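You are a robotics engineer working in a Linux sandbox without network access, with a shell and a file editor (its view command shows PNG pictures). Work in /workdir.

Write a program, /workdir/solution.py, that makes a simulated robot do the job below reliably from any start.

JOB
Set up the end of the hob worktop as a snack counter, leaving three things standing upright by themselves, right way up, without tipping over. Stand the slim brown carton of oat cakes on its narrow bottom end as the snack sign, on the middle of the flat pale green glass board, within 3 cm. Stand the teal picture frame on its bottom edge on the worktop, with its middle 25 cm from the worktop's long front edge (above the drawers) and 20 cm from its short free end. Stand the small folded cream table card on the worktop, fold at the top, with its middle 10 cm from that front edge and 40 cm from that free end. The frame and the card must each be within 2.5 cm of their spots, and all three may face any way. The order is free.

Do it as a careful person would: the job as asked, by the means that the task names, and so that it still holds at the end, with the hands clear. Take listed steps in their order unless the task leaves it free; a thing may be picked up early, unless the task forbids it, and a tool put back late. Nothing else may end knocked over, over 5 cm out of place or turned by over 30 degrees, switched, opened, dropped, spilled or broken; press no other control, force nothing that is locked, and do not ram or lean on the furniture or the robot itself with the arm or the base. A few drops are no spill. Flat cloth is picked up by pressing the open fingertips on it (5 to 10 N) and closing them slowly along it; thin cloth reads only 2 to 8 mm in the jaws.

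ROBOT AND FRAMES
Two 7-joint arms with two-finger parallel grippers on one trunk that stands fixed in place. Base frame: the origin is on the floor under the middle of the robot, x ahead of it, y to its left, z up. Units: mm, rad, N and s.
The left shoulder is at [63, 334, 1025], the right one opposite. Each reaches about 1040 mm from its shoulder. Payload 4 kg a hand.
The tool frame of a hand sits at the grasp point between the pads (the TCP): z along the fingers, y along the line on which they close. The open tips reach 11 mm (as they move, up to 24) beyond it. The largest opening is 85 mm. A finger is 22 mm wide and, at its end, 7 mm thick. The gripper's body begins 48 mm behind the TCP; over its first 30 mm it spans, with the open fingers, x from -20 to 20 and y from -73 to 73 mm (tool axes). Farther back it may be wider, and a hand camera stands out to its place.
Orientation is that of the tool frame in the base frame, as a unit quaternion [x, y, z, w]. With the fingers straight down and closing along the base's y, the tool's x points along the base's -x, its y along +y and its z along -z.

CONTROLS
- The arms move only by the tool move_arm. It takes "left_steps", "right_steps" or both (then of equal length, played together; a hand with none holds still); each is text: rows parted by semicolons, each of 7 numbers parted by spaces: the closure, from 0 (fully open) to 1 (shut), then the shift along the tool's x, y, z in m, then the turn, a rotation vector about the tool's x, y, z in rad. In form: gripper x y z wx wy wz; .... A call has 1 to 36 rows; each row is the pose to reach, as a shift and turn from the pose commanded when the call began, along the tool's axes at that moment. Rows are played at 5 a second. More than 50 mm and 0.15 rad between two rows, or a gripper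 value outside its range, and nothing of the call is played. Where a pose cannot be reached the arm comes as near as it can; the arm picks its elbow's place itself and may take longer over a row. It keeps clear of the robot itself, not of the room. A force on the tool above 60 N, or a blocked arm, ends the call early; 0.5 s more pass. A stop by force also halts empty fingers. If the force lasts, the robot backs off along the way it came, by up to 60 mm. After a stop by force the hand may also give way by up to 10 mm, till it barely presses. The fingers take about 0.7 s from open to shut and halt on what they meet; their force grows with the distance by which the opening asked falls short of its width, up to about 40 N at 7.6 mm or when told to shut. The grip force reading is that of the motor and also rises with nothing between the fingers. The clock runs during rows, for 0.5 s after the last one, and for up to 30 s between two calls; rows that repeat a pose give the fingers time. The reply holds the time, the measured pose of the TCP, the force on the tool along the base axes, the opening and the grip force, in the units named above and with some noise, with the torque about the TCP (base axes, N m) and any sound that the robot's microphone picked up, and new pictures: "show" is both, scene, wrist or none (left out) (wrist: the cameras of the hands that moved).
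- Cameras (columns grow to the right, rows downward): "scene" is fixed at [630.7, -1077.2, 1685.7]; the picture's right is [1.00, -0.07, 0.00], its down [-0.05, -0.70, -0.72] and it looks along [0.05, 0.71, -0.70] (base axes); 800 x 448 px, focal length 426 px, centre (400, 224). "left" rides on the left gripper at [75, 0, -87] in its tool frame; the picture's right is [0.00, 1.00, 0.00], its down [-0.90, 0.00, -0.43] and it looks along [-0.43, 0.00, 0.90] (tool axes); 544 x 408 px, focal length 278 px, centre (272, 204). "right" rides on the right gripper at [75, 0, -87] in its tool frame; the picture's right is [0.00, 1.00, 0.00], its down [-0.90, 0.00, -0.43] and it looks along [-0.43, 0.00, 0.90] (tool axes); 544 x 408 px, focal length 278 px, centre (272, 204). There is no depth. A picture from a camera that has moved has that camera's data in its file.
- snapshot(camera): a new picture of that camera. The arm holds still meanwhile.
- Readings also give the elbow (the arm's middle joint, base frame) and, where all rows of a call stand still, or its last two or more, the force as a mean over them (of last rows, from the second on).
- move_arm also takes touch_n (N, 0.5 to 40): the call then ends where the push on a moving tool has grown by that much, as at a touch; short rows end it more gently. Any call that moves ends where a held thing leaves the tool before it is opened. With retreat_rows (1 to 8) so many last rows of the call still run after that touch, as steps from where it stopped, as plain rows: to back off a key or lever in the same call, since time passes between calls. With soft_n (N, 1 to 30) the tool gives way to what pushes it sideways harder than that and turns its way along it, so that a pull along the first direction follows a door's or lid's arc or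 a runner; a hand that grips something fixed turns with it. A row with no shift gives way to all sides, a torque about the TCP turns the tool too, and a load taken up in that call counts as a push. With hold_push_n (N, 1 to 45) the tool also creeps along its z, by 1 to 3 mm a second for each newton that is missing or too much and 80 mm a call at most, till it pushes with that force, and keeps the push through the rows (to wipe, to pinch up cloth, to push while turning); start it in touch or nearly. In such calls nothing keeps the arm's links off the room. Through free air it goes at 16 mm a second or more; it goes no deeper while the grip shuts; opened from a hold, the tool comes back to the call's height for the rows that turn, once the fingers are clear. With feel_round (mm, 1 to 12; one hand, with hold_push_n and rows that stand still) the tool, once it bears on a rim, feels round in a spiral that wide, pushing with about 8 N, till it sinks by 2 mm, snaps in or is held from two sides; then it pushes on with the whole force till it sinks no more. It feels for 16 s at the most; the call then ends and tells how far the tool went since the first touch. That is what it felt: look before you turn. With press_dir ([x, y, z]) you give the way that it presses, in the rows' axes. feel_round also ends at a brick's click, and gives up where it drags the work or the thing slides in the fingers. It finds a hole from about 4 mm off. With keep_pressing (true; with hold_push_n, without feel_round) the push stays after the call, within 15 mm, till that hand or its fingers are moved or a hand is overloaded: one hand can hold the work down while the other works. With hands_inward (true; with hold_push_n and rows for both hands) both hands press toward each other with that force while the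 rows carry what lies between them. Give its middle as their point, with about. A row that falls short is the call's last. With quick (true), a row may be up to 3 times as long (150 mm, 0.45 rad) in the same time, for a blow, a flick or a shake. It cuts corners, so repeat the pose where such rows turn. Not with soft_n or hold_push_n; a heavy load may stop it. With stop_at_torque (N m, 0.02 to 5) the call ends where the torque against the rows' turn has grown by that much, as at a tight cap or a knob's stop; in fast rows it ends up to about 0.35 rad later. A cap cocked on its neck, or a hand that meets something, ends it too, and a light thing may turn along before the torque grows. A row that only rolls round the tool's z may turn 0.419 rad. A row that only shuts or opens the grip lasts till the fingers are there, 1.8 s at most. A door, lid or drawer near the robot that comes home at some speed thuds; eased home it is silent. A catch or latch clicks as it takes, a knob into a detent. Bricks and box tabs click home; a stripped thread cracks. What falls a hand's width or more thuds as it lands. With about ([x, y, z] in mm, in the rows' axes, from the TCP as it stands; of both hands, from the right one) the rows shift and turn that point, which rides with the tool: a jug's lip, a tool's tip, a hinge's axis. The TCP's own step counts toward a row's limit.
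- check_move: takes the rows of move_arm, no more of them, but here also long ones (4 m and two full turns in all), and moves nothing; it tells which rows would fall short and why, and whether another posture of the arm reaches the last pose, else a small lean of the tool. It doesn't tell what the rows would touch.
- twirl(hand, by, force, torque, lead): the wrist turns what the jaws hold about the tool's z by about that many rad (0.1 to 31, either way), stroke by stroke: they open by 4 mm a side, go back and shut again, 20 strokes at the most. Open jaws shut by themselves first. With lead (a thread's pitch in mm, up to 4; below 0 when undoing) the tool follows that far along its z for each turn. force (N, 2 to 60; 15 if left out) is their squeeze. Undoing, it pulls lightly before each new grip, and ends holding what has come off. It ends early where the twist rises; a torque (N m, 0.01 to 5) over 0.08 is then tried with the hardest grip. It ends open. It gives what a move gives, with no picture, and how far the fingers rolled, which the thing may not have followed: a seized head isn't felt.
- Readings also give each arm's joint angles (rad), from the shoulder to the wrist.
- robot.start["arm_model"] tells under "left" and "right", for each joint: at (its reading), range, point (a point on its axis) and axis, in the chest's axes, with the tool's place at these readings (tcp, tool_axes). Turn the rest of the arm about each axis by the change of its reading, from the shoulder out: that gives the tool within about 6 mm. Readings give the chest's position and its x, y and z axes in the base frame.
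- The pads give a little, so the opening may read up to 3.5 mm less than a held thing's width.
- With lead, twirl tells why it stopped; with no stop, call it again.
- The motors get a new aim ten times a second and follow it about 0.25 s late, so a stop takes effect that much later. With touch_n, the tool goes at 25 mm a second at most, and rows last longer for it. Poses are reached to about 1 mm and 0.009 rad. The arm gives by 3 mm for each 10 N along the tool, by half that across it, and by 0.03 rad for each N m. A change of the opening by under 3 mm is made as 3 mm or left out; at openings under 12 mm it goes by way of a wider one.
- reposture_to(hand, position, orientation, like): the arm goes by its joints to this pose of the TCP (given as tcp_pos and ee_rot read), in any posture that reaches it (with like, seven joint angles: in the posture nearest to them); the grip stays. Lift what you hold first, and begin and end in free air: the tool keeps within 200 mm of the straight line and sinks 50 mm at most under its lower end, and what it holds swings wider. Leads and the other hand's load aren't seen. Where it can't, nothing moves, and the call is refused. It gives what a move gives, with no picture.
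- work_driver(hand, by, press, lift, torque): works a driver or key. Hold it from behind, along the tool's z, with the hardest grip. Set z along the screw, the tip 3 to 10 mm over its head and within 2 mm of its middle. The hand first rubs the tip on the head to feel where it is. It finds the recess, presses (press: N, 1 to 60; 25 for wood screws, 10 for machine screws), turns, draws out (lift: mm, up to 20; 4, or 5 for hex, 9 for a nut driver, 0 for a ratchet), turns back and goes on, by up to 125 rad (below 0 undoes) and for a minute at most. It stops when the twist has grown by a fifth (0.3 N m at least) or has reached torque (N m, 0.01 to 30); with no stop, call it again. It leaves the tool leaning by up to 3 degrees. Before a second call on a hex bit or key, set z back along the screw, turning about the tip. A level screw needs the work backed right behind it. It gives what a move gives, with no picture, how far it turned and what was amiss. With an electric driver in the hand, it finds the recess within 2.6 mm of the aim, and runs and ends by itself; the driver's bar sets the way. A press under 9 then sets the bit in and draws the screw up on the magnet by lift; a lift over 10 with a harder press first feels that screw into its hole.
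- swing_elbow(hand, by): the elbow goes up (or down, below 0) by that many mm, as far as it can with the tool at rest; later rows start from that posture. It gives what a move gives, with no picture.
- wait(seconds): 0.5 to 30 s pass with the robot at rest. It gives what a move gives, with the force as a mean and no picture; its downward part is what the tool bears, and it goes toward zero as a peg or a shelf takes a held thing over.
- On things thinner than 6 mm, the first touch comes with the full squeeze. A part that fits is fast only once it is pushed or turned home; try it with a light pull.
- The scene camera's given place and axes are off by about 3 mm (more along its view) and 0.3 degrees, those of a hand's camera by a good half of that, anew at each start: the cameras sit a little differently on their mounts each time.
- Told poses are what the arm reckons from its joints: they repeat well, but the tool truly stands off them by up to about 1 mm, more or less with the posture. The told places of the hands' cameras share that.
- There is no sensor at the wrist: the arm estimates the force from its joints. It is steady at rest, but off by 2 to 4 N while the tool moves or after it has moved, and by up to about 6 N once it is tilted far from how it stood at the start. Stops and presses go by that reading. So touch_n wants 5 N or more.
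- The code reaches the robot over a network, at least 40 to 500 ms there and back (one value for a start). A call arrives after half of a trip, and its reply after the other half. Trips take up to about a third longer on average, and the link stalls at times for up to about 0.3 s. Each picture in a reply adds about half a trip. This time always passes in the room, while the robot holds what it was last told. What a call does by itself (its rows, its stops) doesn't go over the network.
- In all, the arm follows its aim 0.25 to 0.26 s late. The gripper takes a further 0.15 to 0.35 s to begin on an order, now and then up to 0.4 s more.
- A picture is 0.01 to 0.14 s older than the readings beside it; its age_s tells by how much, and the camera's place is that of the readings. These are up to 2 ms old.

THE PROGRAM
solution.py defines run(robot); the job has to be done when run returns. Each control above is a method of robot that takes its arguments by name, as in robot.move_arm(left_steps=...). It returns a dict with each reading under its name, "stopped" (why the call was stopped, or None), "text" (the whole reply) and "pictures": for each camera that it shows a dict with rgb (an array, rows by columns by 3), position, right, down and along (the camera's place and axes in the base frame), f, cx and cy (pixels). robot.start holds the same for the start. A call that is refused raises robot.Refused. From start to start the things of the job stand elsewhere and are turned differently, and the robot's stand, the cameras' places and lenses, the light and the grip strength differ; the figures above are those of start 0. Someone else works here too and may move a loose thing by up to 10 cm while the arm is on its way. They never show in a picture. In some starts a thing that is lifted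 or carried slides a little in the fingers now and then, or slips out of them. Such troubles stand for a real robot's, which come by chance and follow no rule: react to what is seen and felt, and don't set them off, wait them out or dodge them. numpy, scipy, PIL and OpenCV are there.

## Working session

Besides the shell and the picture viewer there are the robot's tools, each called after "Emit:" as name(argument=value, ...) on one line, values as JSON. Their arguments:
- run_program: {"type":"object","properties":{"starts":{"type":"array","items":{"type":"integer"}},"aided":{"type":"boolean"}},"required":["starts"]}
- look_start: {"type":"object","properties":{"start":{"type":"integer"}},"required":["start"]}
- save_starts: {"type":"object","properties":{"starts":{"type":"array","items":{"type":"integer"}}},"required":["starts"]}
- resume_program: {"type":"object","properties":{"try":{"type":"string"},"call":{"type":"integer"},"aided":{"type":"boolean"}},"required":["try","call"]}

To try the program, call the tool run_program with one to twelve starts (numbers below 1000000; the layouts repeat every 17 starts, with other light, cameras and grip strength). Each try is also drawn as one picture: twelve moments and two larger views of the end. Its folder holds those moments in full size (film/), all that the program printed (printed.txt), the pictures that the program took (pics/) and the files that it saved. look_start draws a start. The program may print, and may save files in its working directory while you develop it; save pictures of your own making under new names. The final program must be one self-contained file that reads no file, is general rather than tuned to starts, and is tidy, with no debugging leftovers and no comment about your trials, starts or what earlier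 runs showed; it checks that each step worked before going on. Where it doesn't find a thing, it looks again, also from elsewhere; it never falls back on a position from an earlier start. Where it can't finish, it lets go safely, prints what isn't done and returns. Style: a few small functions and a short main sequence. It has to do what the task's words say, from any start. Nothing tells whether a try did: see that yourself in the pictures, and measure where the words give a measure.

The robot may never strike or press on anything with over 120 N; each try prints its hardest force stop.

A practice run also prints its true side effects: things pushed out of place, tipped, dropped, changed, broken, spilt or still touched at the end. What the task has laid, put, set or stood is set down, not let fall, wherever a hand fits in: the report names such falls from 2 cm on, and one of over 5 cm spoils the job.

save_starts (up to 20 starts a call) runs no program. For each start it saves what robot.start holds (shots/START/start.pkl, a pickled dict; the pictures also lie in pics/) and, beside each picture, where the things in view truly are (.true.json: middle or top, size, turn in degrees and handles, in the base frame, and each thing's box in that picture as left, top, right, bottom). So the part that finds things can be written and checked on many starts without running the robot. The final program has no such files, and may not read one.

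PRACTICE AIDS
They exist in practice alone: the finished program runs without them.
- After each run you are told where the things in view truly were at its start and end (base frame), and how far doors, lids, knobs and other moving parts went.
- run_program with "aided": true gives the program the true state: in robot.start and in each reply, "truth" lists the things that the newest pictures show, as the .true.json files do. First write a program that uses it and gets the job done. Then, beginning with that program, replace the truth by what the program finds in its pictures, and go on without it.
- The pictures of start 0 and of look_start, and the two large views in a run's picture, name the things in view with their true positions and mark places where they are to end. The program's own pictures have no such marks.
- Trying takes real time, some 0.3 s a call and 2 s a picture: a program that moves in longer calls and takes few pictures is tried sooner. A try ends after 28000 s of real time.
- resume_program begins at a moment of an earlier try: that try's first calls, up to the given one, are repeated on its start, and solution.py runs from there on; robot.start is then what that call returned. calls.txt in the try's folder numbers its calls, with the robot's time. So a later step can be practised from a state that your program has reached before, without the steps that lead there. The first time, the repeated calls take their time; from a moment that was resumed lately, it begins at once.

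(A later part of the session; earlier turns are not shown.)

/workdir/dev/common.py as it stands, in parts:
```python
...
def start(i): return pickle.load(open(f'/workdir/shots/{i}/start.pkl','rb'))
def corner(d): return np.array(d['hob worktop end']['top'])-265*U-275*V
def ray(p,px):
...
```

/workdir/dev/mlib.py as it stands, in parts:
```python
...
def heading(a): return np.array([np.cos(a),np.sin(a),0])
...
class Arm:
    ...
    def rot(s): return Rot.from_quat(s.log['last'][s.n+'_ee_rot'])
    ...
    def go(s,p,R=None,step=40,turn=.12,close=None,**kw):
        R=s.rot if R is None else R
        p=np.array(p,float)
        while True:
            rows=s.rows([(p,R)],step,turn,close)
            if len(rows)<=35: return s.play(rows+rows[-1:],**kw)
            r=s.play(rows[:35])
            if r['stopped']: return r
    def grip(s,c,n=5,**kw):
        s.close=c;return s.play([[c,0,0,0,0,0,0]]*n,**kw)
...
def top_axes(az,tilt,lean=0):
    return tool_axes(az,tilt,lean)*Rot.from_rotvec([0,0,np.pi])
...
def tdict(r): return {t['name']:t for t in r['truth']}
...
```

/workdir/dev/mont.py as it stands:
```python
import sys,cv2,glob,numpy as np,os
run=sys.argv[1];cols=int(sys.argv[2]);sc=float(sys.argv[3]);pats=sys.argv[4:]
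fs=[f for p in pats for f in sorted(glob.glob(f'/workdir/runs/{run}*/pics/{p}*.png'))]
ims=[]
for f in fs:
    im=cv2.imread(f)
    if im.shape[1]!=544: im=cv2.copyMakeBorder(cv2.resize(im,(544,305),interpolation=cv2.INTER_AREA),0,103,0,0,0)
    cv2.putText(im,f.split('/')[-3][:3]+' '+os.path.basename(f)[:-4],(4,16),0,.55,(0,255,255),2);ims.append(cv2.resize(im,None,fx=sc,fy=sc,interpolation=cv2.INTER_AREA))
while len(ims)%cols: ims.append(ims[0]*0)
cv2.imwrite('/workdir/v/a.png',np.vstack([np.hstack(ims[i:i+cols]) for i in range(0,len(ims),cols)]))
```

```bash
cd /workdir; cat > dev/exp.py <<'E'
from mlib import *
import os
rad=np.radians
def counter():
    f='/workdir/dev/cnt';k=0
    while True:
        try: os.mkdir(f+str(k));return k
        except FileExistsError: k+=1
class Exp:
    def __init__(s,robot):
        s.robot=robot;s.log={'last':robot.start};s.L=Arm(robot,'left',s.log);s.R=Arm(robot,'right',s.log)
        T=tdict(robot.start);s.c=np.array(T['hob worktop end']['top'])-265*U-275*V
        s.L.go(s.L.pos*[1,1,0]+Z*1190)
        s.rep(s.L,s.W(-110,200,340),top_axes(rad(-40),rad(55)),[0.69,-0.6,0.5,1.92,-0.04,1.17,0.52]);robot.snapshot(camera='left')
        s.R.go(s.R.pos*[1,1,0]+Z*1190);s.home()
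    def W(s,u,v,h): return s.c+u*U+v*V+h*Z
    def rep(s,A,p,Q,like):
        r=s.robot.reposture_to(hand=A.n,position=list(p),orientation=list(Q.as_quat()),like=like);s.log['last']={**s.log['last'],**r}
    def home(s):
        s.rep(s.R,s.W(500,-120,320),top_axes(rad(45),rad(52)),[-1.4,.6,-1.5,1.6,0,1.1,.6])
        s.T=tdict(s.robot.snapshot(camera='right'))
    def P(s,tag,r,n):
        t=tdict(r).get(n)
        print(f"{tag:8} t={r['time']:.0f} z={r['right_tcp_pos'][2]-910:.1f} Fz={r['right_force'][2]} w={r['right_grip_width']} gf={r['right_gripper_force']}",t and f"d={(np.array(t['centre'])-r['right_tcp_pos']).round().astype(int)} yaw={t['yaw']} tilt={t['tilt']} foot={t['foot_top_z'][0]-910}",(r['stopped'] or '')[:75],[(k,r[k]) for k in r if 'reach' in k or 'sound' in k] or '')
    def move(s,n,goal,tilt,lean,along,side,h,opening,squeeze,az2,extra=0,lift=20):
        R=s.R;P=s.P;t=s.T[n];az=rad(t['yaw']+180);o=np.array([*t['centre'][:2],910.])
        def pose(o,az): return o+heading(az)*along+heading(az-np.pi/2)*side+h*Z,top_axes(az,tilt,lean)
        p,Q=pose(o,az);z=Q.apply(Z)
        for k in range(3):
            s.rep(R,(p-z*70)*[1,1,0]+Z*1190,Q,[-.2,.6,-.8,1.5,.3,.8,0])
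            r=R.go(p-z*70,Q,show='wrist',close=0)
            t=tdict(r)[n];o2=np.array([*t['centre'][:2],910.]);az=rad(t['yaw']+180);p,Q=pose(o2,az);z=Q.apply(Z)
            if np.linalg.norm(o2-o)<5: break
            print('MOVED',n,o,o2,t['yaw'],r['time']);o=o2;R.go(R.pos*[1,1,0]+Z*1190)
        r=R.go(p-z*70,Q,close=1-opening/85)
        r=R.go(p,Q,step=15,show='wrist');P('at',r,n)
        for w in squeeze:
            r=R.grip(1-w/85,1,show='none');P('grip %g'%w,r,n)
        r=R.go(p+Z*lift,Q,step=10,show='wrist');P('lift',r,n)
        p2,Q2=pose(goal,az2)
        if not r['stopped']:
            r=R.go(p2+Z*lift,Q2,step=20,turn=.06,show='wrist');P('carry',r,n)
        if not r['stopped']:
            r=R.go(p2-Z*extra,Q2,step=3,touch_n=5,show='wrist');P('down',r,n)
        r=R.grip(1-opening/85,1,show='wrist');P('open',r,n)
        r=R.go(R.pos-R.rot.apply(Z)*70,step=15,show='wrist');P('back',r,n)
        R.go(R.pos*[1,1,0]+Z*1190)
        s.home()
E
cat > solution.py <<'E'
import sys,os
sys.path.insert(0,'/workdir/dev')
from exp import *
def run(robot):
    k=counter();e=Exp(robot)
    a=[46,45,44,43,41,0][k%6];b=[17,15.5,14,12.5,11,9.5][k%6]
    B=np.array([*e.T['glass worktop saver']['centre'][:2],915.])
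    e.move('oat cakes box',B,rad(65),0,-30,0,146,75,[a],rad(10),6)
    e.move('photo frame',e.W(200,250,0),rad(35),rad(9),-3,-3,160,45,[6],rad(45),6)
    e.move('table card',e.W(400,100,0),rad(10),0,0,0,48,45,[24,b],rad(45),0)
E
rm -rf dev/cnt*
```

```text
(no output)
```

Emit:
run_program(starts=[19,36,53,70,87,104], aided=true)

```text
start 19: the program ran to its end; ended at 104 s after 46 calls; force stops 0; side effects: none; picture: runs/006_start19/film.png
truly, at the start (base frame, mm): oat cakes box middle [739.0, -149.0, 995.0], turned -135.0 degrees; glass worktop saver middle [937.0, -392.0, 912.0], turned -135.0 degrees; photo frame middle [570.0, -15.0, 1000.0], turned -135.0 degrees; hob worktop end top [601.0, 85.0, 910.0], turned -45.0 degrees; table card middle [364.0, 22.0, 933.0], turned -135.0 degrees; cocoa jug middle [657.0, 374.0, 945.0], turned -135.0 degrees
truly, at the end (base frame, mm): oat cakes box middle [938.0, -393.0, 1000.0], turned -170.0 degrees; glass worktop saver middle [937.0, -392.0, 912.0], turned -135.0 degrees; photo frame middle [538.0, 113.0, 1000.0], turned -135.0 degrees; hob worktop end top [601.0, 85.0, 910.0], turned -45.0 degrees; table card middle [571.0, -135.0, 933.0], turned -134.0 degrees
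truly, parts that move: kettle switch turns from 0 (shut) to 14 (open) degrees: 0 at the start, 0 to 0 on the way, 0 at the end; end unit top drawer slides from 0 (shut) to 492 (open) mm: 0 at the start, 0 to 0 on the way, 0 at the end
at       t=22 z=146.2 Fz=0.4 w=75.2 gf=0.0 d=[ 21  21 -61] yaw=-135.0 tilt=0 foot=0.0  
grip 44  t=24 z=146.4 Fz=1.1 w=47.6 gf=16.5 d=[ 22  21 -61] yaw=-135.0 tilt=0 foot=0.0  
lift     t=25 z=165.3 Fz=-3.7 w=47.2 gf=16.3 d=[ 21  20 -61] yaw=-135.0 tilt=1 foot=18.0  
carry    t=29 z=171.4 Fz=-4.7 w=47.2 gf=15.5 d=[ 30   4 -61] yaw=-170.0 tilt=0 foot=25.0  
down     t=32 z=150.8 Fz=-1.2 w=47.2 gf=15.9 d=[ 30   4 -61] yaw=-170.0 tilt=0 foot=5.0 stopped in row 10 (right hand): the force on the tool changed by as much as 
open     t=33 z=151.0 Fz=0.0 w=75.2 gf=0.0 d=[ 30   4 -61] yaw=-170.0 tilt=0 foot=5.0  
back     t=35 z=180.1 Fz=-1.0 w=75.2 gf=0.1 d=[ 92  15 -90] yaw=-170.0 tilt=0 foot=5.0  
at       t=50 z=160.0 Fz=0.9 w=45.1 gf=0.1 d=[  4   0 -70] yaw=-135.0 tilt=0 foot=0.0  
grip 6   t=51 z=160.2 Fz=0.9 w=13.6 gf=19.0 d=[  4   0 -70] yaw=-135.0 tilt=0 foot=0.0  
lift     t=53 z=179.8 Fz=-1.0 w=13.6 gf=18.7 d=[  4   0 -70] yaw=-135.0 tilt=1 foot=19.0  
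carry    t=55 z=179.6 Fz=-1.4 w=13.6 gf=19.0 d=[  4   0 -70] yaw=-135.0 tilt=1 foot=19.0  
down     t=58 z=159.9 Fz=-0.2 w=13.6 gf=18.6 d=[  3  -1 -70] yaw=-135.0 tilt=0 foot=0.0 stopped in row 9 (right hand): the force on the tool changed by as much as  
open     t=59 z=160.1 Fz=2.1 w=44.8 gf=0.1 d=[  4  -1 -70] yaw=-135.0 tilt=0 foot=0.0  
back     t=61 z=216.5 Fz=1.3 w=44.8 gf=0.0 d=[  27   35 -126] yaw=-135.0 tilt=0 foot=0.0  
at       t=81 z=48.5 Fz=1.1 w=44.8 gf=0.0 d=[ -1   0 -26] yaw=-135.0 tilt=0 foot=0.0  
grip 24  t=83 z=48.3 Fz=1.3 w=24.1 gf=0.1 d=[  0   0 -25] yaw=-135.0 tilt=0 foot=0.0  
grip 14  t=86 z=48.5 Fz=1.4 w=15.7 gf=4.0 d=[  0  -1 -26] yaw=-135.0 tilt=0 foot=0.0  
lift     t=87 z=68.1 Fz=-0.2 w=15.7 gf=3.7 d=[  0  -1 -26] yaw=-134.0 tilt=0 foot=19.0  
carry    t=91 z=67.8 Fz=0.3 w=15.7 gf=3.2 d=[  0  -1 -26] yaw=-135.0 tilt=0 foot=19.0  
down     t=93 z=48.5 Fz=2.2 w=15.7 gf=3.8 d=[  0  -1 -26] yaw=-134.0 tilt=0 foot=0.0  
open     t=94 z=48.4 Fz=1.4 w=45.1 gf=0.0 d=[ -1  -1 -25] yaw=-134.0 tilt=0 foot=0.0  
back     t=96 z=118.0 Fz=-0.1 w=45.1 gf=0.0 d=[  7   8 -95] yaw=-134.0 tilt=0 foot=0.0

start 36: the program ran to its end; ended at 103 s after 46 calls; force stops 0; side effects: none; picture: runs/006_start36/film.png
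truly, at the start (base frame, mm): oat cakes box middle [739.0, -149.0, 995.0], turned -135.0 degrees; glass worktop saver middle [937.0, -392.0, 912.0], turned -135.0 degrees; photo frame middle [570.0, -15.0, 1000.0], turned -135.0 degrees; hob worktop end top [601.0, 85.0, 910.0], turned -45.0 degrees; table card middle [364.0, 22.0, 933.0], turned -135.0 degrees
truly, at the end (base frame, mm): oat cakes box middle [933.0, -392.0, 1000.0], turned -169.0 degrees; glass worktop saver middle [937.0, -392.0, 912.0], turned -135.0 degrees; photo frame middle [538.0, 112.0, 1000.0], turned -135.0 degrees; hob worktop end top [601.0, 85.0, 910.0], turned -45.0 degrees; table card middle [573.0, -134.0, 933.0], turned -135.0 degrees
truly, parts that move: kettle switch turns from 0 (shut) to 14 (open) degrees: 0 at the start, 0 to 0 on the way, 0 at the end; end unit top drawer slides from 0 (shut) to 492 (open) mm: 0 at the start, 0 to 0 on the way, 0 at the end
at       t=27 z=145.8 Fz=1.7 w=75.1 gf=0.1 d=[ 22  21 -61] yaw=-135.0 tilt=0 foot=0.0  
grip 46  t=29 z=145.8 Fz=1.8 w=48.5 gf=10.3 d=[ 22  21 -61] yaw=-135.0 tilt=0 foot=0.0  
lift     t=30 z=166.0 Fz=-4.2 w=48.5 gf=10.0 d=[ 21  22 -61] yaw=-135.0 tilt=0 foot=20.0  
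carry    t=34 z=169.9 Fz=-5.4 w=48.5 gf=10.6 d=[ 28   6 -65] yaw=-169.0 tilt=2 foot=18.0  
down     t=36 z=157.0 Fz=-2.0 w=48.5 gf=10.3 d=[ 28   5 -65] yaw=-169.0 tilt=2 foot=5.0 stopped in row 7 (right hand): the force on the tool changed by as much as  
open     t=38 z=157.1 Fz=-0.7 w=75.1 gf=0.1 d=[ 25   5 -67] yaw=-169.0 tilt=0 foot=5.0  
back     t=40 z=186.6 Fz=-1.4 w=75.1 gf=0.0 d=[ 87  16 -97] yaw=-169.0 tilt=0 foot=5.0  
at       t=53 z=159.0 Fz=2.7 w=45.1 gf=0.1 d=[  4   0 -69] yaw=-135.0 tilt=0 foot=0.0  
grip 6   t=55 z=159.2 Fz=2.7 w=13.7 gf=17.8 d=[  3   0 -69] yaw=-135.0 tilt=1 foot=0.0  
lift     t=56 z=180.3 Fz=-0.4 w=13.7 gf=18.2 d=[  4   0 -69] yaw=-135.0 tilt=1 foot=20.0  
carry    t=58 z=180.2 Fz=0.5 w=13.7 gf=17.5 d=[  4   1 -69] yaw=-135.0 tilt=1 foot=20.0  
down     t=61 z=159.6 Fz=2.6 w=13.7 gf=18.1 d=[  3   0 -70] yaw=-135.0 tilt=1 foot=0.0 stopped in row 9 (right hand): the force on the tool changed by as much as  
open     t=62 z=159.6 Fz=2.8 w=44.8 gf=0.1 d=[  4  -1 -70] yaw=-135.0 tilt=0 foot=0.0  
back     t=64 z=216.0 Fz=0.1 w=44.8 gf=0.0 d=[  27   33 -126] yaw=-135.0 tilt=0 foot=0.0  
at       t=83 z=47.8 Fz=1.8 w=44.8 gf=0.0 d=[  0   0 -25] yaw=-135.0 tilt=0 foot=0.0  
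grip 24  t=84 z=47.7 Fz=2.0 w=24.1 gf=0.1 d=[  0   0 -25] yaw=-135.0 tilt=0 foot=0.0  
grip 17  t=85 z=47.7 Fz=1.9 w=18.5 gf=3.3 d=[  0   0 -25] yaw=-135.0 tilt=0 foot=0.0  
lift     t=86 z=67.6 Fz=0.6 w=17.8 gf=2.0 d=[  1   1 -25] yaw=-135.0 tilt=0 foot=21.0  
carry    t=90 z=67.9 Fz=1.5 w=17.8 gf=1.6 d=[  0   1 -24] yaw=-135.0 tilt=0 foot=21.0  
down     t=92 z=48.5 Fz=1.3 w=17.8 gf=1.4 d=[  0   0 -24] yaw=-135.0 tilt=0 foot=1.0  
open     t=94 z=48.5 Fz=2.3 w=45.5 gf=0.0 d=[  0  -1 -26] yaw=-135.0 tilt=0 foot=0.0  
back     t=95 z=117.2 Fz=-0.5 w=45.5 gf=0.1 d=[  9   8 -94] yaw=-135.0 tilt=0 foot=0.0

start 53: the program ran to its end; ended at 103 s after 46 calls; force stops 0; side effects: oat cakes box broken; picture: runs/006_start53/film.png
truly, at the start (base frame, mm): oat cakes box middle [739.0, -149.0, 995.0], turned -135.0 degrees; glass worktop saver middle [937.0, -392.0, 912.0], turned -135.0 degrees; photo frame middle [570.0, -15.0, 1000.0], turned -135.0 degrees; hob worktop end top [601.0, 85.0, 910.0], turned -45.0 degrees; table card middle [364.0, 22.0, 933.0], turned -135.0 degrees
truly, at the end (base frame, mm): oat cakes box middle [934.0, -393.0, 1000.0], turned -170.0 degrees; glass worktop saver middle [937.0, -392.0, 912.0], turned -135.0 degrees; photo frame middle [538.0, 113.0, 1000.0], turned -135.0 degrees; hob worktop end top [601.0, 85.0, 910.0], turned -45.0 degrees; table card middle [572.0, -134.0, 933.0], turned -135.0 degrees
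truly, parts that move: milk frother start button slides from 0 (shut) to 4 (open) mm: -0 at the start, -0 to -0 on the way, -0 at the end; kettle switch turns from 0 (shut) to 14 (open) degrees: 0 at the start, 0 to 0 on the way, 0 at the end; end unit top drawer slides from 0 (shut) to 492 (open) mm: 0 at the start, 0 to 0 on the way, 0 at the end
at       t=22 z=145.5 Fz=-2.7 w=75.1 gf=0.0 d=[ 21  20 -60] yaw=-135.0 tilt=0 foot=0.0  
grip 0   t=25 z=146.7 Fz=-2.0 w=37.2 gf=28.0 d=[ 22  22 -62] yaw=-135.0 tilt=0 foot=0.0  
lift     t=26 z=165.8 Fz=-6.7 w=37.2 gf=27.6 d=[ 21  21 -62] yaw=-135.0 tilt=1 foot=18.0  
carry    t=30 z=170.7 Fz=-6.8 w=37.2 gf=27.3 d=[ 29   5 -70] yaw=-170.0 tilt=2 foot=14.0  
down     t=32 z=161.1 Fz=-4.4 w=37.2 gf=27.0 d=[ 29   5 -70] yaw=-170.0 tilt=2 foot=5.0 stopped in row 7 (right hand): the force on the tool changed by as much as  
open     t=34 z=161.4 Fz=-2.4 w=74.9 gf=0.1 d=[ 26   4 -71] yaw=-170.0 tilt=0 foot=5.0  
back     t=36 z=190.5 Fz=-2.5 w=74.9 gf=0.0 d=[  89   15 -100] yaw=-170.0 tilt=0 foot=5.0  
at       t=50 z=159.6 Fz=-1.7 w=45.2 gf=0.1 d=[  4   0 -70] yaw=-135.0 tilt=0 foot=0.0  
grip 6   t=52 z=159.9 Fz=-1.1 w=13.5 gf=23.9 d=[  3   0 -70] yaw=-135.0 tilt=1 foot=0.0  
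lift     t=54 z=180.5 Fz=-3.9 w=13.5 gf=23.8 d=[  3   1 -70] yaw=-135.0 tilt=0 foot=20.0  
carry    t=56 z=179.3 Fz=-3.5 w=13.5 gf=23.5 d=[  2   0 -70] yaw=-135.0 tilt=1 foot=18.0  
down     t=59 z=159.9 Fz=-1.5 w=13.5 gf=23.6 d=[  3   1 -70] yaw=-135.0 tilt=1 foot=0.0 stopped in row 10 (right hand): the force on the tool changed by as much as 
open     t=60 z=159.9 Fz=-1.2 w=44.7 gf=0.1 d=[  4   0 -70] yaw=-135.0 tilt=0 foot=0.0  
back     t=62 z=216.6 Fz=-1.5 w=44.7 gf=0.1 d=[  27   34 -127] yaw=-135.0 tilt=0 foot=0.0  
at       t=81 z=47.5 Fz=1.0 w=44.7 gf=0.1 d=[  0   1 -24] yaw=-135.0 tilt=0 foot=0.0  
grip 24  t=82 z=47.7 Fz=0.7 w=23.7 gf=0.0 d=[  0   0 -25] yaw=-135.0 tilt=0 foot=0.0  
grip 9.5 t=84 z=47.7 Fz=0.6 w=14.3 gf=12.5 d=[  0  -1 -24] yaw=-135.0 tilt=0 foot=1.0  
lift     t=85 z=68.5 Fz=-0.6 w=13.5 gf=13.1 d=[ -1   0 -24] yaw=-134.0 tilt=0 foot=22.0  
carry    t=89 z=67.1 Fz=-1.0 w=13.5 gf=13.0 d=[  0   0 -24] yaw=-135.0 tilt=0 foot=20.0  
down     t=91 z=48.2 Fz=-0.7 w=13.5 gf=13.1 d=[ -1   0 -23] yaw=-135.0 tilt=0 foot=2.0  
open     t=93 z=48.4 Fz=-0.7 w=45.5 gf=0.0 d=[ -1   0 -25] yaw=-135.0 tilt=0 foot=0.0  
back     t=95 z=117.2 Fz=0.0 w=45.5 gf=0.1 d=[  8   8 -94] yaw=-135.0 tilt=0 foot=0.0

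start 70: the program ran to its end; ended at 99 s after 46 calls; force stops 0; side effects: none; picture: runs/006_start70/film.png
truly, at the start (base frame, mm): oat cakes box middle [739.0, -149.0, 995.0], turned -135.0 degrees; glass worktop saver middle [937.0, -392.0, 912.0], turned -135.0 degrees; photo frame middle [570.0, -15.0, 1000.0], turned -135.0 degrees; hob worktop end top [601.0, 85.0, 910.0], turned -45.0 degrees; table card middle [364.0, 22.0, 933.0], turned -135.0 degrees
truly, at the end (base frame, mm): oat cakes box middle [937.0, -391.0, 1000.0], turned -170.0 degrees; glass worktop saver middle [937.0, -392.0, 912.0], turned -135.0 degrees; photo frame middle [537.0, 112.0, 1000.0], turned -135.0 degrees; hob worktop end top [601.0, 85.0, 910.0], turned -45.0 degrees; table card middle [572.0, -133.0, 933.0], turned -135.0 degrees
truly, parts that move: milk frother start button slides from 0 (shut) to 4 (open) mm: -0 at the start, -0 to -0 on the way, -0 at the end; kettle switch turns from 0 (shut) to 14 (open) degrees: 0 at the start, 0 to 0 on the way, 0 at the end; end unit top drawer slides from 0 (shut) to 492 (open) mm: 0 at the start, 0 to 0 on the way, 0 at the end
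at       t=22 z=146.3 Fz=0.6 w=75.1 gf=0.1 d=[ 21  21 -61] yaw=-135.0 tilt=0 foot=0.0  
grip 41  t=24 z=146.5 Fz=1.4 w=48.4 gf=16.0 d=[ 21  22 -62] yaw=-135.0 tilt=0 foot=0.0  
lift     t=26 z=165.4 Fz=-5.8 w=48.4 gf=16.4 d=[ 21  21 -61] yaw=-134.0 tilt=0 foot=19.0  
carry    t=30 z=171.4 Fz=-4.8 w=48.4 gf=16.4 d=[ 30   6 -61] yaw=-170.0 tilt=1 foot=24.0  
down     t=32 z=151.5 Fz=-3.0 w=48.4 gf=15.8 d=[ 30   6 -62] yaw=-170.0 tilt=0 foot=5.0 stopped in row 10 (right hand): the force on the tool changed by as much as 
open     t=34 z=151.6 Fz=-0.9 w=75.1 gf=0.1 d=[ 30   6 -62] yaw=-170.0 tilt=0 foot=5.0  
back     t=35 z=180.8 Fz=-0.9 w=75.1 gf=0.0 d=[ 92  17 -91] yaw=-170.0 tilt=0 foot=5.0  
at       t=49 z=159.5 Fz=1.0 w=45.2 gf=0.1 d=[  4   0 -70] yaw=-135.0 tilt=0 foot=0.0  
grip 6   t=51 z=159.6 Fz=1.8 w=13.7 gf=13.5 d=[  3   0 -70] yaw=-135.0 tilt=1 foot=0.0  
lift     t=52 z=180.0 Fz=-2.9 w=13.7 gf=14.2 d=[  4   0 -70] yaw=-135.0 tilt=1 foot=19.0  
carry    t=54 z=180.8 Fz=-2.6 w=13.7 gf=13.8 d=[  3   1 -70] yaw=-135.0 tilt=1 foot=21.0  
down     t=57 z=159.7 Fz=1.5 w=13.7 gf=13.8 d=[  2   0 -70] yaw=-135.0 tilt=1 foot=0.0 stopped in row 9 (right hand): the force on the tool changed by as much as  
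open     t=58 z=159.8 Fz=1.6 w=44.9 gf=0.0 d=[  4  -1 -70] yaw=-135.0 tilt=0 foot=0.0  
back     t=60 z=216.0 Fz=-0.6 w=44.9 gf=0.0 d=[  26   34 -126] yaw=-135.0 tilt=0 foot=0.0  
at       t=78 z=48.0 Fz=0.9 w=44.9 gf=0.0 d=[ -1   1 -25] yaw=-135.0 tilt=0 foot=0.0  
grip 24  t=80 z=48.2 Fz=0.5 w=24.1 gf=0.0 d=[ -1   0 -25] yaw=-135.0 tilt=0 foot=0.0  
grip 11  t=81 z=48.2 Fz=0.9 w=15.2 gf=7.1 d=[  0  -1 -25] yaw=-135.0 tilt=0 foot=1.0  
lift     t=82 z=68.3 Fz=-0.8 w=14.4 gf=5.8 d=[  0   0 -24] yaw=-135.0 tilt=0 foot=21.0  
carry    t=86 z=66.3 Fz=0.0 w=14.4 gf=5.4 d=[  0   0 -24] yaw=-135.0 tilt=1 foot=18.0  
down     t=88 z=48.7 Fz=-0.4 w=14.4 gf=5.9 d=[  0   0 -25] yaw=-135.0 tilt=1 foot=1.0  
open     t=89 z=48.8 Fz=-0.3 w=44.9 gf=0.1 d=[ -1   1 -26] yaw=-135.0 tilt=0 foot=0.0  
back     t=91 z=117.5 Fz=-1.6 w=44.9 gf=0.1 d=[  8  10 -94] yaw=-135.0 tilt=0 foot=0.0

start 87: the program ran to its end; ended at 103 s after 46 calls; force stops 0; side effects: none; picture: runs/006_start87/film.png
truly, at the start (base frame, mm): oat cakes box middle [739.0, -149.0, 995.0], turned -135.0 degrees; glass worktop saver middle [937.0, -392.0, 912.0], turned -135.0 degrees; photo frame middle [570.0, -15.0, 1000.0], turned -135.0 degrees; hob worktop end top [601.0, 85.0, 910.0], turned -45.0 degrees; table card middle [364.0, 22.0, 933.0], turned -135.0 degrees; cocoa jug middle [657.0, 374.0, 945.0], turned -135.0 degrees; mobile phone middle [834.0, -14.0, 914.0], turned -115.0 degrees
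truly, at the end (base frame, mm): oat cakes box middle [926.0, -392.0, 1000.0], turned -170.0 degrees; glass worktop saver middle [937.0, -392.0, 912.0], turned -135.0 degrees; photo frame middle [537.0, 114.0, 1000.0], turned -135.0 degrees; hob worktop end top [601.0, 85.0, 910.0], turned -45.0 degrees; table card middle [420.0, 92.0, 933.0], turned -134.0 degrees
truly, parts that move: milk frother start button slides from 0 (shut) to 4 (open) mm: -0 at the start, -0 to -0 on the way, -0 at the end; kettle switch turns from 0 (shut) to 14 (open) degrees: 0 at the start, 0 to 0 on the way, 0 at the end; end unit top drawer slides from 0 (shut) to 492 (open) mm: 0 at the start, 0 to 0 on the way, 0 at the end
at       t=26 z=146.3 Fz=1.3 w=75.3 gf=0.2 d=[ 21  22 -61] yaw=-135.0 tilt=0 foot=0.0  
grip 45  t=28 z=146.4 Fz=1.5 w=48.3 gf=9.8 d=[ 21  22 -61] yaw=-135.0 tilt=0 foot=0.0  
lift     t=30 z=165.4 Fz=-3.0 w=48.3 gf=9.7 d=[ 21  22 -61] yaw=-135.0 tilt=1 foot=19.0  
carry    t=33 z=171.4 Fz=-2.2 w=48.3 gf=9.4 d=[ 25   5 -72] yaw=-169.0 tilt=6 foot=10.0  
down     t=35 z=165.9 Fz=0.4 w=48.3 gf=9.6 d=[ 25   5 -72] yaw=-169.0 tilt=5 foot=5.0 stopped in row 5 (right hand): the force on the tool changed by as much as  
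open     t=36 z=166.1 Fz=2.2 w=75.3 gf=0.0 d=[ 18   5 -76] yaw=-170.0 tilt=0 foot=5.0  
back     t=38 z=195.4 Fz=0.7 w=75.3 gf=0.1 d=[  80   16 -105] yaw=-170.0 tilt=0 foot=5.0  
at       t=52 z=159.7 Fz=1.0 w=45.1 gf=0.1 d=[  4   0 -70] yaw=-135.0 tilt=0 foot=0.0  
grip 6   t=54 z=160.1 Fz=1.0 w=13.5 gf=23.0 d=[  4   0 -70] yaw=-135.0 tilt=1 foot=0.0  
lift     t=55 z=179.8 Fz=-2.2 w=13.5 gf=22.3 d=[  3   0 -70] yaw=-135.0 tilt=1 foot=19.0  
carry    t=58 z=180.2 Fz=1.2 w=13.5 gf=23.0 d=[  3   0 -70] yaw=-135.0 tilt=1 foot=19.0  
down     t=60 z=160.1 Fz=5.1 w=13.5 gf=22.8 d=[  3   1 -70] yaw=-135.0 tilt=0 foot=0.0  
open     t=62 z=160.1 Fz=-0.3 w=44.8 gf=0.0 d=[  4   1 -70] yaw=-135.0 tilt=0 foot=0.0  
back     t=64 z=210.6 Fz=-0.5 w=44.8 gf=0.0 d=[  26   36 -121] yaw=-135.0 tilt=0 foot=0.0  
at       t=82 z=47.8 Fz=1.4 w=44.8 gf=0.1 d=[ 56  70 -25] yaw=-134.0 tilt=0 foot=0.0  
grip 24  t=84 z=47.8 Fz=1.3 w=23.5 gf=0.1 d=[ 56  70 -25] yaw=-134.0 tilt=0 foot=0.0  
grip 15.5 t=85 z=47.8 Fz=1.3 w=15.7 gf=0.1 d=[ 56  70 -25] yaw=-134.0 tilt=0 foot=0.0  
lift     t=86 z=68.9 Fz=-0.3 w=15.7 gf=0.0 d=[ 56  70 -46] yaw=-134.0 tilt=0 foot=0.0  
carry    t=90 z=67.8 Fz=-0.5 w=15.7 gf=0.0 d=[-153  226  -45] yaw=-134.0 tilt=0 foot=0.0  
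down     t=92 z=47.8 Fz=1.9 w=15.7 gf=0.0 d=[-153  226  -25] yaw=-134.0 tilt=0 foot=0.0  
open     t=93 z=47.8 Fz=1.9 w=44.8 gf=0.0 d=[-153  226  -25] yaw=-134.0 tilt=0 foot=0.0  
back     t=95 z=116.8 Fz=0.3 w=44.8 gf=0.0 d=[-144  234  -94] yaw=-134.0 tilt=0 foot=0.0

start 104: the program ran to its end; ended at 95 s after 46 calls; force stops 0; side effects: none; picture: runs/006_start104/film.png
truly, at the start (base frame, mm): oat cakes box middle [739.0, -149.0, 995.0], turned -135.0 degrees; glass worktop saver middle [937.0, -392.0, 912.0], turned -135.0 degrees; photo frame middle [570.0, -15.0, 1000.0], turned -135.0 degrees; hob worktop end top [601.0, 85.0, 910.0], turned -45.0 degrees; table card middle [364.0, 22.0, 933.0], turned -135.0 degrees; cocoa jug middle [657.0, 374.0, 945.0], turned -135.0 degrees
truly, at the end (base frame, mm): oat cakes box middle [938.0, -392.0, 1000.0], turned -170.0 degrees; glass worktop saver middle [937.0, -392.0, 912.0], turned -135.0 degrees; photo frame middle [538.0, 113.0, 1000.0], turned -135.0 degrees; hob worktop end top [601.0, 85.0, 910.0], turned -45.0 degrees; table card middle [610.0, -137.0, 933.0], turned -113.0 degrees
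at       t=21 z=146.0 Fz=4.0 w=75.2 gf=0.1 d=[ 21  21 -61] yaw=-135.0 tilt=0 foot=0.0  
grip 43  t=23 z=146.3 Fz=4.2 w=48.5 gf=12.6 d=[ 21  21 -61] yaw=-135.0 tilt=0 foot=0.0  
lift     t=24 z=165.8 Fz=-1.7 w=48.0 gf=12.2 d=[ 21  21 -61] yaw=-135.0 tilt=0 foot=19.0  
carry    t=28 z=170.9 Fz=-3.1 w=48.0 gf=12.6 d=[ 30   6 -62] yaw=-170.0 tilt=0 foot=24.0  
down     t=30 z=152.2 Fz=0.7 w=48.0 gf=11.7 d=[ 30   6 -62] yaw=-170.0 tilt=1 foot=5.0 stopped in row 9 (right hand): the force on the tool changed by as much as  
open     t=31 z=152.6 Fz=2.1 w=74.8 gf=0.0 d=[ 30   5 -63] yaw=-170.0 tilt=0 foot=5.0  
back     t=33 z=181.5 Fz=0.6 w=74.8 gf=0.0 d=[ 92  16 -92] yaw=-170.0 tilt=0 foot=5.0  
at       t=46 z=159.5 Fz=1.3 w=44.8 gf=0.2 d=[  4   0 -70] yaw=-135.0 tilt=0 foot=0.0  
grip 6   t=48 z=159.5 Fz=2.1 w=13.5 gf=17.5 d=[  3   1 -70] yaw=-135.0 tilt=1 foot=0.0  
lift     t=50 z=180.0 Fz=-2.2 w=13.5 gf=17.4 d=[  3   1 -70] yaw=-135.0 tilt=1 foot=20.0  
carry    t=52 z=180.2 Fz=-1.0 w=13.5 gf=17.7 d=[  4   1 -69] yaw=-135.0 tilt=1 foot=20.0  
down     t=54 z=159.6 Fz=1.0 w=13.5 gf=17.1 d=[  4   1 -70] yaw=-135.0 tilt=1 foot=0.0 stopped in row 9 (right hand): the force on the tool changed by as much as  
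open     t=56 z=159.7 Fz=2.7 w=44.8 gf=0.0 d=[  5   0 -70] yaw=-135.0 tilt=0 foot=0.0  
back     t=58 z=216.5 Fz=1.7 w=44.8 gf=0.1 d=[  27   35 -126] yaw=-135.0 tilt=0 foot=0.0  
at       t=75 z=47.4 Fz=1.8 w=44.8 gf=0.1 d=[ 70 -32 -24] yaw=-135.0 tilt=0 foot=0.0  
grip 24  t=77 z=47.5 Fz=1.8 w=24.0 gf=0.1 d=[ 70 -32 -24] yaw=-135.0 tilt=0 foot=0.0  
grip 12.5 t=78 z=47.5 Fz=1.6 w=12.8 gf=0.1 d=[ 70 -32 -24] yaw=-135.0 tilt=0 foot=0.0  
lift     t=80 z=68.6 Fz=-0.6 w=12.8 gf=0.0 d=[ 70 -32 -46] yaw=-135.0 tilt=0 foot=0.0  
carry    t=83 z=67.7 Fz=0.0 w=12.8 gf=0.0 d=[ 22   8 -45] yaw=-122.0 tilt=0 foot=0.0  
down     t=84 z=64.4 Fz=1.4 w=12.8 gf=0.0 d=[ 25   6 -41] yaw=-121.0 tilt=0 foot=0.0 stopped in row 3 (right hand): the force on the tool changed by as much as  
open     t=86 z=64.5 Fz=1.5 w=44.8 gf=0.0 d=[ 37  -4 -42] yaw=-113.0 tilt=0 foot=0.0  
back     t=88 z=133.5 Fz=-2.5 w=44.8 gf=0.1 d=[  45    5 -110] yaw=-113.0 tilt=0 foot=0.0
```

```bash
cd /workdir/runs; for d in $(ls -d * | tail -6); do echo $d; grep -v '^at\|^open\|grip 24' $d/printed.txt | sed 's/\.0\b//g;s/stopped in row//;s/(right hand)//;s/the force on the tool changed.*/TOUCH/'; done
```

```text
006_start104
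grip 43  t=23 z=146.3 Fz=4.2 w=48.5 gf=12.6 d=[ 21  21 -61] yaw=-135 tilt=0 foot=0  
lift     t=24 z=165.8 Fz=-1.7 w=48 gf=12.2 d=[ 21  21 -61] yaw=-135 tilt=0 foot=19  
carry    t=28 z=170.9 Fz=-3.1 w=48 gf=12.6 d=[ 30   6 -62] yaw=-170 tilt=0 foot=24  
down     t=30 z=152.2 Fz=0.7 w=48 gf=11.7 d=[ 30   6 -62] yaw=-170 tilt=1 foot=5  9 : TOUCH
back     t=33 z=181.5 Fz=0.6 w=74.8 gf=0 d=[ 92  16 -92] yaw=-170 tilt=0 foot=5  
grip 6   t=48 z=159.5 Fz=2.1 w=13.5 gf=17.5 d=[  3   1 -70] yaw=-135 tilt=1 foot=0  
lift     t=50 z=180 Fz=-2.2 w=13.5 gf=17.4 d=[  3   1 -70] yaw=-135 tilt=1 foot=20  
carry    t=52 z=180.2 Fz=-1 w=13.5 gf=17.7 d=[  4   1 -69] yaw=-135 tilt=1 foot=20  
down     t=54 z=159.6 Fz=1 w=13.5 gf=17.1 d=[  4   1 -70] yaw=-135 tilt=1 foot=0  9 : TOUCH
back     t=58 z=216.5 Fz=1.7 w=44.8 gf=0.1 d=[  27   35 -126] yaw=-135 tilt=0 foot=0  
grip 12.5 t=78 z=47.5 Fz=1.6 w=12.8 gf=0.1 d=[ 70 -32 -24] yaw=-135 tilt=0 foot=0  
lift     t=80 z=68.6 Fz=-0.6 w=12.8 gf=0 d=[ 70 -32 -46] yaw=-135 tilt=0 foot=0  
carry    t=83 z=67.7 Fz=0 w=12.8 gf=0 d=[ 22   8 -45] yaw=-122 tilt=0 foot=0  
down     t=84 z=64.4 Fz=1.4 w=12.8 gf=0 d=[ 25   6 -41] yaw=-121 tilt=0 foot=0  3 : TOUCH
back     t=88 z=133.5 Fz=-2.5 w=44.8 gf=0.1 d=[  45    5 -110] yaw=-113 tilt=0 foot=0  
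006_start19
grip 44  t=24 z=146.4 Fz=1.1 w=47.6 gf=16.5 d=[ 22  21 -61] yaw=-135 tilt=0 foot=0  
lift     t=25 z=165.3 Fz=-3.7 w=47.2 gf=16.3 d=[ 21  20 -61] yaw=-135 tilt=1 foot=18  
carry    t=29 z=171.4 Fz=-4.7 w=47.2 gf=15.5 d=[ 30   4 -61] yaw=-170 tilt=0 foot=25  
down     t=32 z=150.8 Fz=-1.2 w=47.2 gf=15.9 d=[ 30   4 -61] yaw=-170 tilt=0 foot=5  10 : TOUCH
back     t=35 z=180.1 Fz=-1 w=75.2 gf=0.1 d=[ 92  15 -90] yaw=-170 tilt=0 foot=5  
grip 6   t=51 z=160.2 Fz=0.9 w=13.6 gf=19 d=[  4   0 -70] yaw=-135 tilt=0 foot=0  
lift     t=53 z=179.8 Fz=-1 w=13.6 gf=18.7 d=[  4   0 -70] yaw=-135 tilt=1 foot=19  
carry    t=55 z=179.6 Fz=-1.4 w=13.6 gf=19 d=[  4   0 -70] yaw=-135 tilt=1 foot=19  
down     t=58 z=159.9 Fz=-0.2 w=13.6 gf=18.6 d=[  3  -1 -70] yaw=-135 tilt=0 foot=0  9 : TOUCH
back     t=61 z=216.5 Fz=1.3 w=44.8 gf=0 d=[  27   35 -126] yaw=-135 tilt=0 foot=0  
grip 14  t=86 z=48.5 Fz=1.4 w=15.7 gf=4 d=[  0  -1 -26] yaw=-135 tilt=0 foot=0  
lift     t=87 z=68.1 Fz=-0.2 w=15.7 gf=3.7 d=[  0  -1 -26] yaw=-134 tilt=0 foot=19  
carry    t=91 z=67.8 Fz=0.3 w=15.7 gf=3.2 d=[  0  -1 -26] yaw=-135 tilt=0 foot=19  
down     t=93 z=48.5 Fz=2.2 w=15.7 gf=3.8 d=[  0  -1 -26] yaw=-134 tilt=0 foot=0  
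back     t=96 z=118 Fz=-0.1 w=45.1 gf=0 d=[  7   8 -95] yaw=-134 tilt=0 foot=0  
006_start36
grip 46  t=29 z=145.8 Fz=1.8 w=48.5 gf=10.3 d=[ 22  21 -61] yaw=-135 tilt=0 foot=0  
lift     t=30 z=166 Fz=-4.2 w=48.5 gf=10 d=[ 21  22 -61] yaw=-135 tilt=0 foot=20  
carry    t=34 z=169.9 Fz=-5.4 w=48.5 gf=10.6 d=[ 28   6 -65] yaw=-169 tilt=2 foot=18  
down     t=36 z=157 Fz=-2 w=48.5 gf=10.3 d=[ 28   5 -65] yaw=-169 tilt=2 foot=5  7 : TOUCH
back     t=40 z=186.6 Fz=-1.4 w=75.1 gf=0 d=[ 87  16 -97] yaw=-169 tilt=0 foot=5  
grip 6   t=55 z=159.2 Fz=2.7 w=13.7 gf=17.8 d=[  3   0 -69] yaw=-135 tilt=1 foot=0  
lift     t=56 z=180.3 Fz=-0.4 w=13.7 gf=18.2 d=[  4   0 -69] yaw=-135 tilt=1 foot=20  
carry    t=58 z=180.2 Fz=0.5 w=13.7 gf=17.5 d=[  4   1 -69] yaw=-135 tilt=1 foot=20  
down     t=61 z=159.6 Fz=2.6 w=13.7 gf=18.1 d=[  3   0 -70] yaw=-135 tilt=1 foot=0  9 : TOUCH
back     t=64 z=216 Fz=0.1 w=44.8 gf=0 d=[  27   33 -126] yaw=-135 tilt=0 foot=0  
grip 17  t=85 z=47.7 Fz=1.9 w=18.5 gf=3.3 d=[  0   0 -25] yaw=-135 tilt=0 foot=0  
lift     t=86 z=67.6 Fz=0.6 w=17.8 gf=2 d=[  1   1 -25] yaw=-135 tilt=0 foot=21  
carry    t=90 z=67.9 Fz=1.5 w=17.8 gf=1.6 d=[  0   1 -24] yaw=-135 tilt=0 foot=21  
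down     t=92 z=48.5 Fz=1.3 w=17.8 gf=1.4 d=[  0   0 -24] yaw=-135 tilt=0 foot=1  
back     t=95 z=117.2 Fz=-0.5 w=45.5 gf=0.1 d=[  9   8 -94] yaw=-135 tilt=0 foot=0  
006_start53
grip 0   t=25 z=146.7 Fz=-2 w=37.2 gf=28 d=[ 22  22 -62] yaw=-135 tilt=0 foot=0  
lift     t=26 z=165.8 Fz=-6.7 w=37.2 gf=27.6 d=[ 21  21 -62] yaw=-135 tilt=1 foot=18  
carry    t=30 z=170.7 Fz=-6.8 w=37.2 gf=27.3 d=[ 29   5 -70] yaw=-170 tilt=2 foot=14  
down     t=32 z=161.1 Fz=-4.4 w=37.2 gf=27 d=[ 29   5 -70] yaw=-170 tilt=2 foot=5  7 : TOUCH
back     t=36 z=190.5 Fz=-2.5 w=74.9 gf=0 d=[  89   15 -100] yaw=-170 tilt=0 foot=5  
grip 6   t=52 z=159.9 Fz=-1.1 w=13.5 gf=23.9 d=[  3   0 -70] yaw=-135 tilt=1 foot=0  
lift     t=54 z=180.5 Fz=-3.9 w=13.5 gf=23.8 d=[  3   1 -70] yaw=-135 tilt=0 foot=20  
carry    t=56 z=179.3 Fz=-3.5 w=13.5 gf=23.5 d=[  2   0 -70] yaw=-135 tilt=1 foot=18  
down     t=59 z=159.9 Fz=-1.5 w=13.5 gf=23.6 d=[  3   1 -70] yaw=-135 tilt=1 foot=0  10 : TOUCH
back     t=62 z=216.6 Fz=-1.5 w=44.7 gf=0.1 d=[  27   34 -127] yaw=-135 tilt=0 foot=0  
grip 9.5 t=84 z=47.7 Fz=0.6 w=14.3 gf=12.5 d=[  0  -1 -24] yaw=-135 tilt=0 foot=1  
lift     t=85 z=68.5 Fz=-0.6 w=13.5 gf=13.1 d=[ -1   0 -24] yaw=-134 tilt=0 foot=22  
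carry    t=89 z=67.1 Fz=-1 w=13.5 gf=13 d=[  0   0 -24] yaw=-135 tilt=0 foot=20  
down     t=91 z=48.2 Fz=-0.7 w=13.5 gf=13.1 d=[ -1   0 -23] yaw=-135 tilt=0 foot=2  
back     t=95 z=117.2 Fz=0 w=45.5 gf=0.1 d=[  8   8 -94] yaw=-135 tilt=0 foot=0  
006_start70
grip 41  t=24 z=146.5 Fz=1.4 w=48.4 gf=16 d=[ 21  22 -62] yaw=-135 tilt=0 foot=0  
lift     t=26 z=165.4 Fz=-5.8 w=48.4 gf=16.4 d=[ 21  21 -61] yaw=-134 tilt=0 foot=19  
carry    t=30 z=171.4 Fz=-4.8 w=48.4 gf=16.4 d=[ 30   6 -61] yaw=-170 tilt=1 foot=24  
down     t=32 z=151.5 Fz=-3 w=48.4 gf=15.8 d=[ 30   6 -62] yaw=-170 tilt=0 foot=5  10 : TOUCH
back     t=35 z=180.8 Fz=-0.9 w=75.1 gf=0 d=[ 92  17 -91] yaw=-170 tilt=0 foot=5  
grip 6   t=51 z=159.6 Fz=1.8 w=13.7 gf=13.5 d=[  3   0 -70] yaw=-135 tilt=1 foot=0  
lift     t=52 z=180 Fz=-2.9 w=13.7 gf=14.2 d=[  4   0 -70] yaw=-135 tilt=1 foot=19  
carry    t=54 z=180.8 Fz=-2.6 w=13.7 gf=13.8 d=[  3   1 -70] yaw=-135 tilt=1 foot=21  
down     t=57 z=159.7 Fz=1.5 w=13.7 gf=13.8 d=[  2   0 -70] yaw=-135 tilt=1 foot=0  9 : TOUCH
back     t=60 z=216 Fz=-0.6 w=44.9 gf=0 d=[  26   34 -126] yaw=-135 tilt=0 foot=0  
grip 11  t=81 z=48.2 Fz=0.9 w=15.2 gf=7.1 d=[  0  -1 -25] yaw=-135 tilt=0 foot=1  
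lift     t=82 z=68.3 Fz=-0.8 w=14.4 gf=5.8 d=[  0   0 -24] yaw=-135 tilt=0 foot=21  
carry    t=86 z=66.3 Fz=0 w=14.4 gf=5.4 d=[  0   0 -24] yaw=-135 tilt=1 foot=18  
down     t=88 z=48.7 Fz=-0.4 w=14.4 gf=5.9 d=[  0   0 -25] yaw=-135 tilt=1 foot=1  
back     t=91 z=117.5 Fz=-1.6 w=44.9 gf=0.1 d=[  8  10 -94] yaw=-135 tilt=0 foot=0  
006_start87
grip 45  t=28 z=146.4 Fz=1.5 w=48.3 gf=9.8 d=[ 21  22 -61] yaw=-135 tilt=0 foot=0  
lift     t=30 z=165.4 Fz=-3 w=48.3 gf=9.7 d=[ 21  22 -61] yaw=-135 tilt=1 foot=19  
carry    t=33 z=171.4 Fz=-2.2 w=48.3 gf=9.4 d=[ 25   5 -72] yaw=-169 tilt=6 foot=10  
down     t=35 z=165.9 Fz=0.4 w=48.3 gf=9.6 d=[ 25   5 -72] yaw=-169 tilt=5 foot=5  5 : TOUCH
back     t=38 z=195.4 Fz=0.7 w=75.3 gf=0.1 d=[  80   16 -105] yaw=-170 tilt=0 foot=5  
grip 6   t=54 z=160.1 Fz=1 w=13.5 gf=23 d=[  4   0 -70] yaw=-135 tilt=1 foot=0  
lift     t=55 z=179.8 Fz=-2.2 w=13.5 gf=22.3 d=[  3   0 -70] yaw=-135 tilt=1 foot=19  
carry    t=58 z=180.2 Fz=1.2 w=13.5 gf=23 d=[  3   0 -70] yaw=-135 tilt=1 foot=19  
down     t=60 z=160.1 Fz=5.1 w=13.5 gf=22.8 d=[  3   1 -70] yaw=-135 tilt=0 foot=0  
back     t=64 z=210.6 Fz=-0.5 w=44.8 gf=0 d=[  26   36 -121] yaw=-135 tilt=0 foot=0  
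grip 15.5 t=85 z=47.8 Fz=1.3 w=15.7 gf=0.1 d=[ 56  70 -25] yaw=-134 tilt=0 foot=0  
lift     t=86 z=68.9 Fz=-0.3 w=15.7 gf=0 d=[ 56  70 -46] yaw=-134 tilt=0 foot=0  
carry    t=90 z=67.8 Fz=-0.5 w=15.7 gf=0 d=[-153  226  -45] yaw=-134 tilt=0 foot=0  
down     t=92 z=47.8 Fz=1.9 w=15.7 gf=0 d=[-153  226  -25] yaw=-134 tilt=0 foot=0  
back     t=95 z=116.8 Fz=0.3 w=44.8 gf=0 d=[-144  234  -94] yaw=-134 tilt=0 foot=0  
```

```bash
cd /workdir
cat > solution.py <<'E'
import sys,os
sys.path.insert(0,'/workdir/dev')
from exp import *
def move(s,n,goal,tilt,lean,along,side,h,opening,squeeze,az2,lift=25,ramp=False):
    R=s.R;P=s.P;t=s.T[n];az=rad(t['yaw']+180);o=np.array([*t['centre'][:2],910.])
    def pose(o,az): return o+heading(az)*along+heading(az-np.pi/2)*side+h*Z,top_axes(az,tilt,lean)
    print('==',n)
    for k in range(3):
        p,Q=pose(o,az);z=Q.apply(Z)
        s.rep(R,(p-z*70)*[1,1,0]+Z*1190,Q,[-.2,.6,-.8,1.5,.3,.8,0]);moved=False
        for d in (-1,70,46,23,0,0):
            r=R.go(p-z*d,Q,step=20,show='wrist' if d in(70,23) else 'none',close=1-opening/85) if d>=0 else s.log['last']
            t=tdict(r)[n];o2=np.array([*t['centre'][:2],910.])
            if np.linalg.norm(o2-o)>5:
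                print('MOVED',n,'at',d,o2-o,t['yaw'],t['tilt'],r['time']);o=o2;az=rad(t['yaw']+180);moved=True
                if d>=0:R.go(p-z*70);R.go(R.pos*[1,1,0]+Z*1190)
                break
        if not moved: break
    for w in squeeze:
        r=R.grip(1-w/85,1,show='wrist');P('grip %g'%w,r,n)
    r=R.go(p+Z*lift,Q,step=10,show='none');P('lift',r,n)
    N=int(np.linalg.norm(goal-o)/45)+1
    for k in range(1,N+1):
        if r['stopped']: break
        p2,Q2=pose(o+(goal-o)*k/N,az+(az2-az)*k/N)
        r=R.go(p2+Z*lift,Q2,step=15,turn=.06,show='wrist' if k%3==0 else 'none');P('carry',r,n)
    if not r['stopped']:
        r=R.go(p2-Z*(4 if h>100 else 0),Q2,step=3,touch_n=5,show='wrist');P('down',r,n)
        if ramp:
            for w in (44,43,42,41,40,39,38,36):
                R.grip(1-52/85,1);r=R.grip(1-w/85,1);P('ramp %g'%w,r,n)
                if r['right_grip_width']<45:break
    else: s.robot.snapshot(camera='right');s.robot.snapshot(camera='left')
    r=R.grip(1-opening/85,1,show='none');P('open',r,n)
    r=R.go(R.pos-R.rot.apply(Z)*70,step=15,show='wrist');P('back',r,n)
    R.go(R.pos*[1,1,0]+Z*1190)
    s.home()
def run(robot):
    sys.stdout=open('log.txt','w',buffering=1);e=Exp(robot)
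    B=np.array([*e.T['glass worktop saver']['centre'][:2],915.])
    move(e,'oat cakes box',B,rad(65),0,-30,0,146,75,[44.5],rad(10),ramp=True)
    move(e,'photo frame',e.W(200,250,0),rad(35),rad(9),-3,-3,160,45,[6],rad(45))
    move(e,'table card',e.W(400,100,0),rad(10),0,0,0,48,45,[13],rad(45))
E
```

```text
(no output)
```

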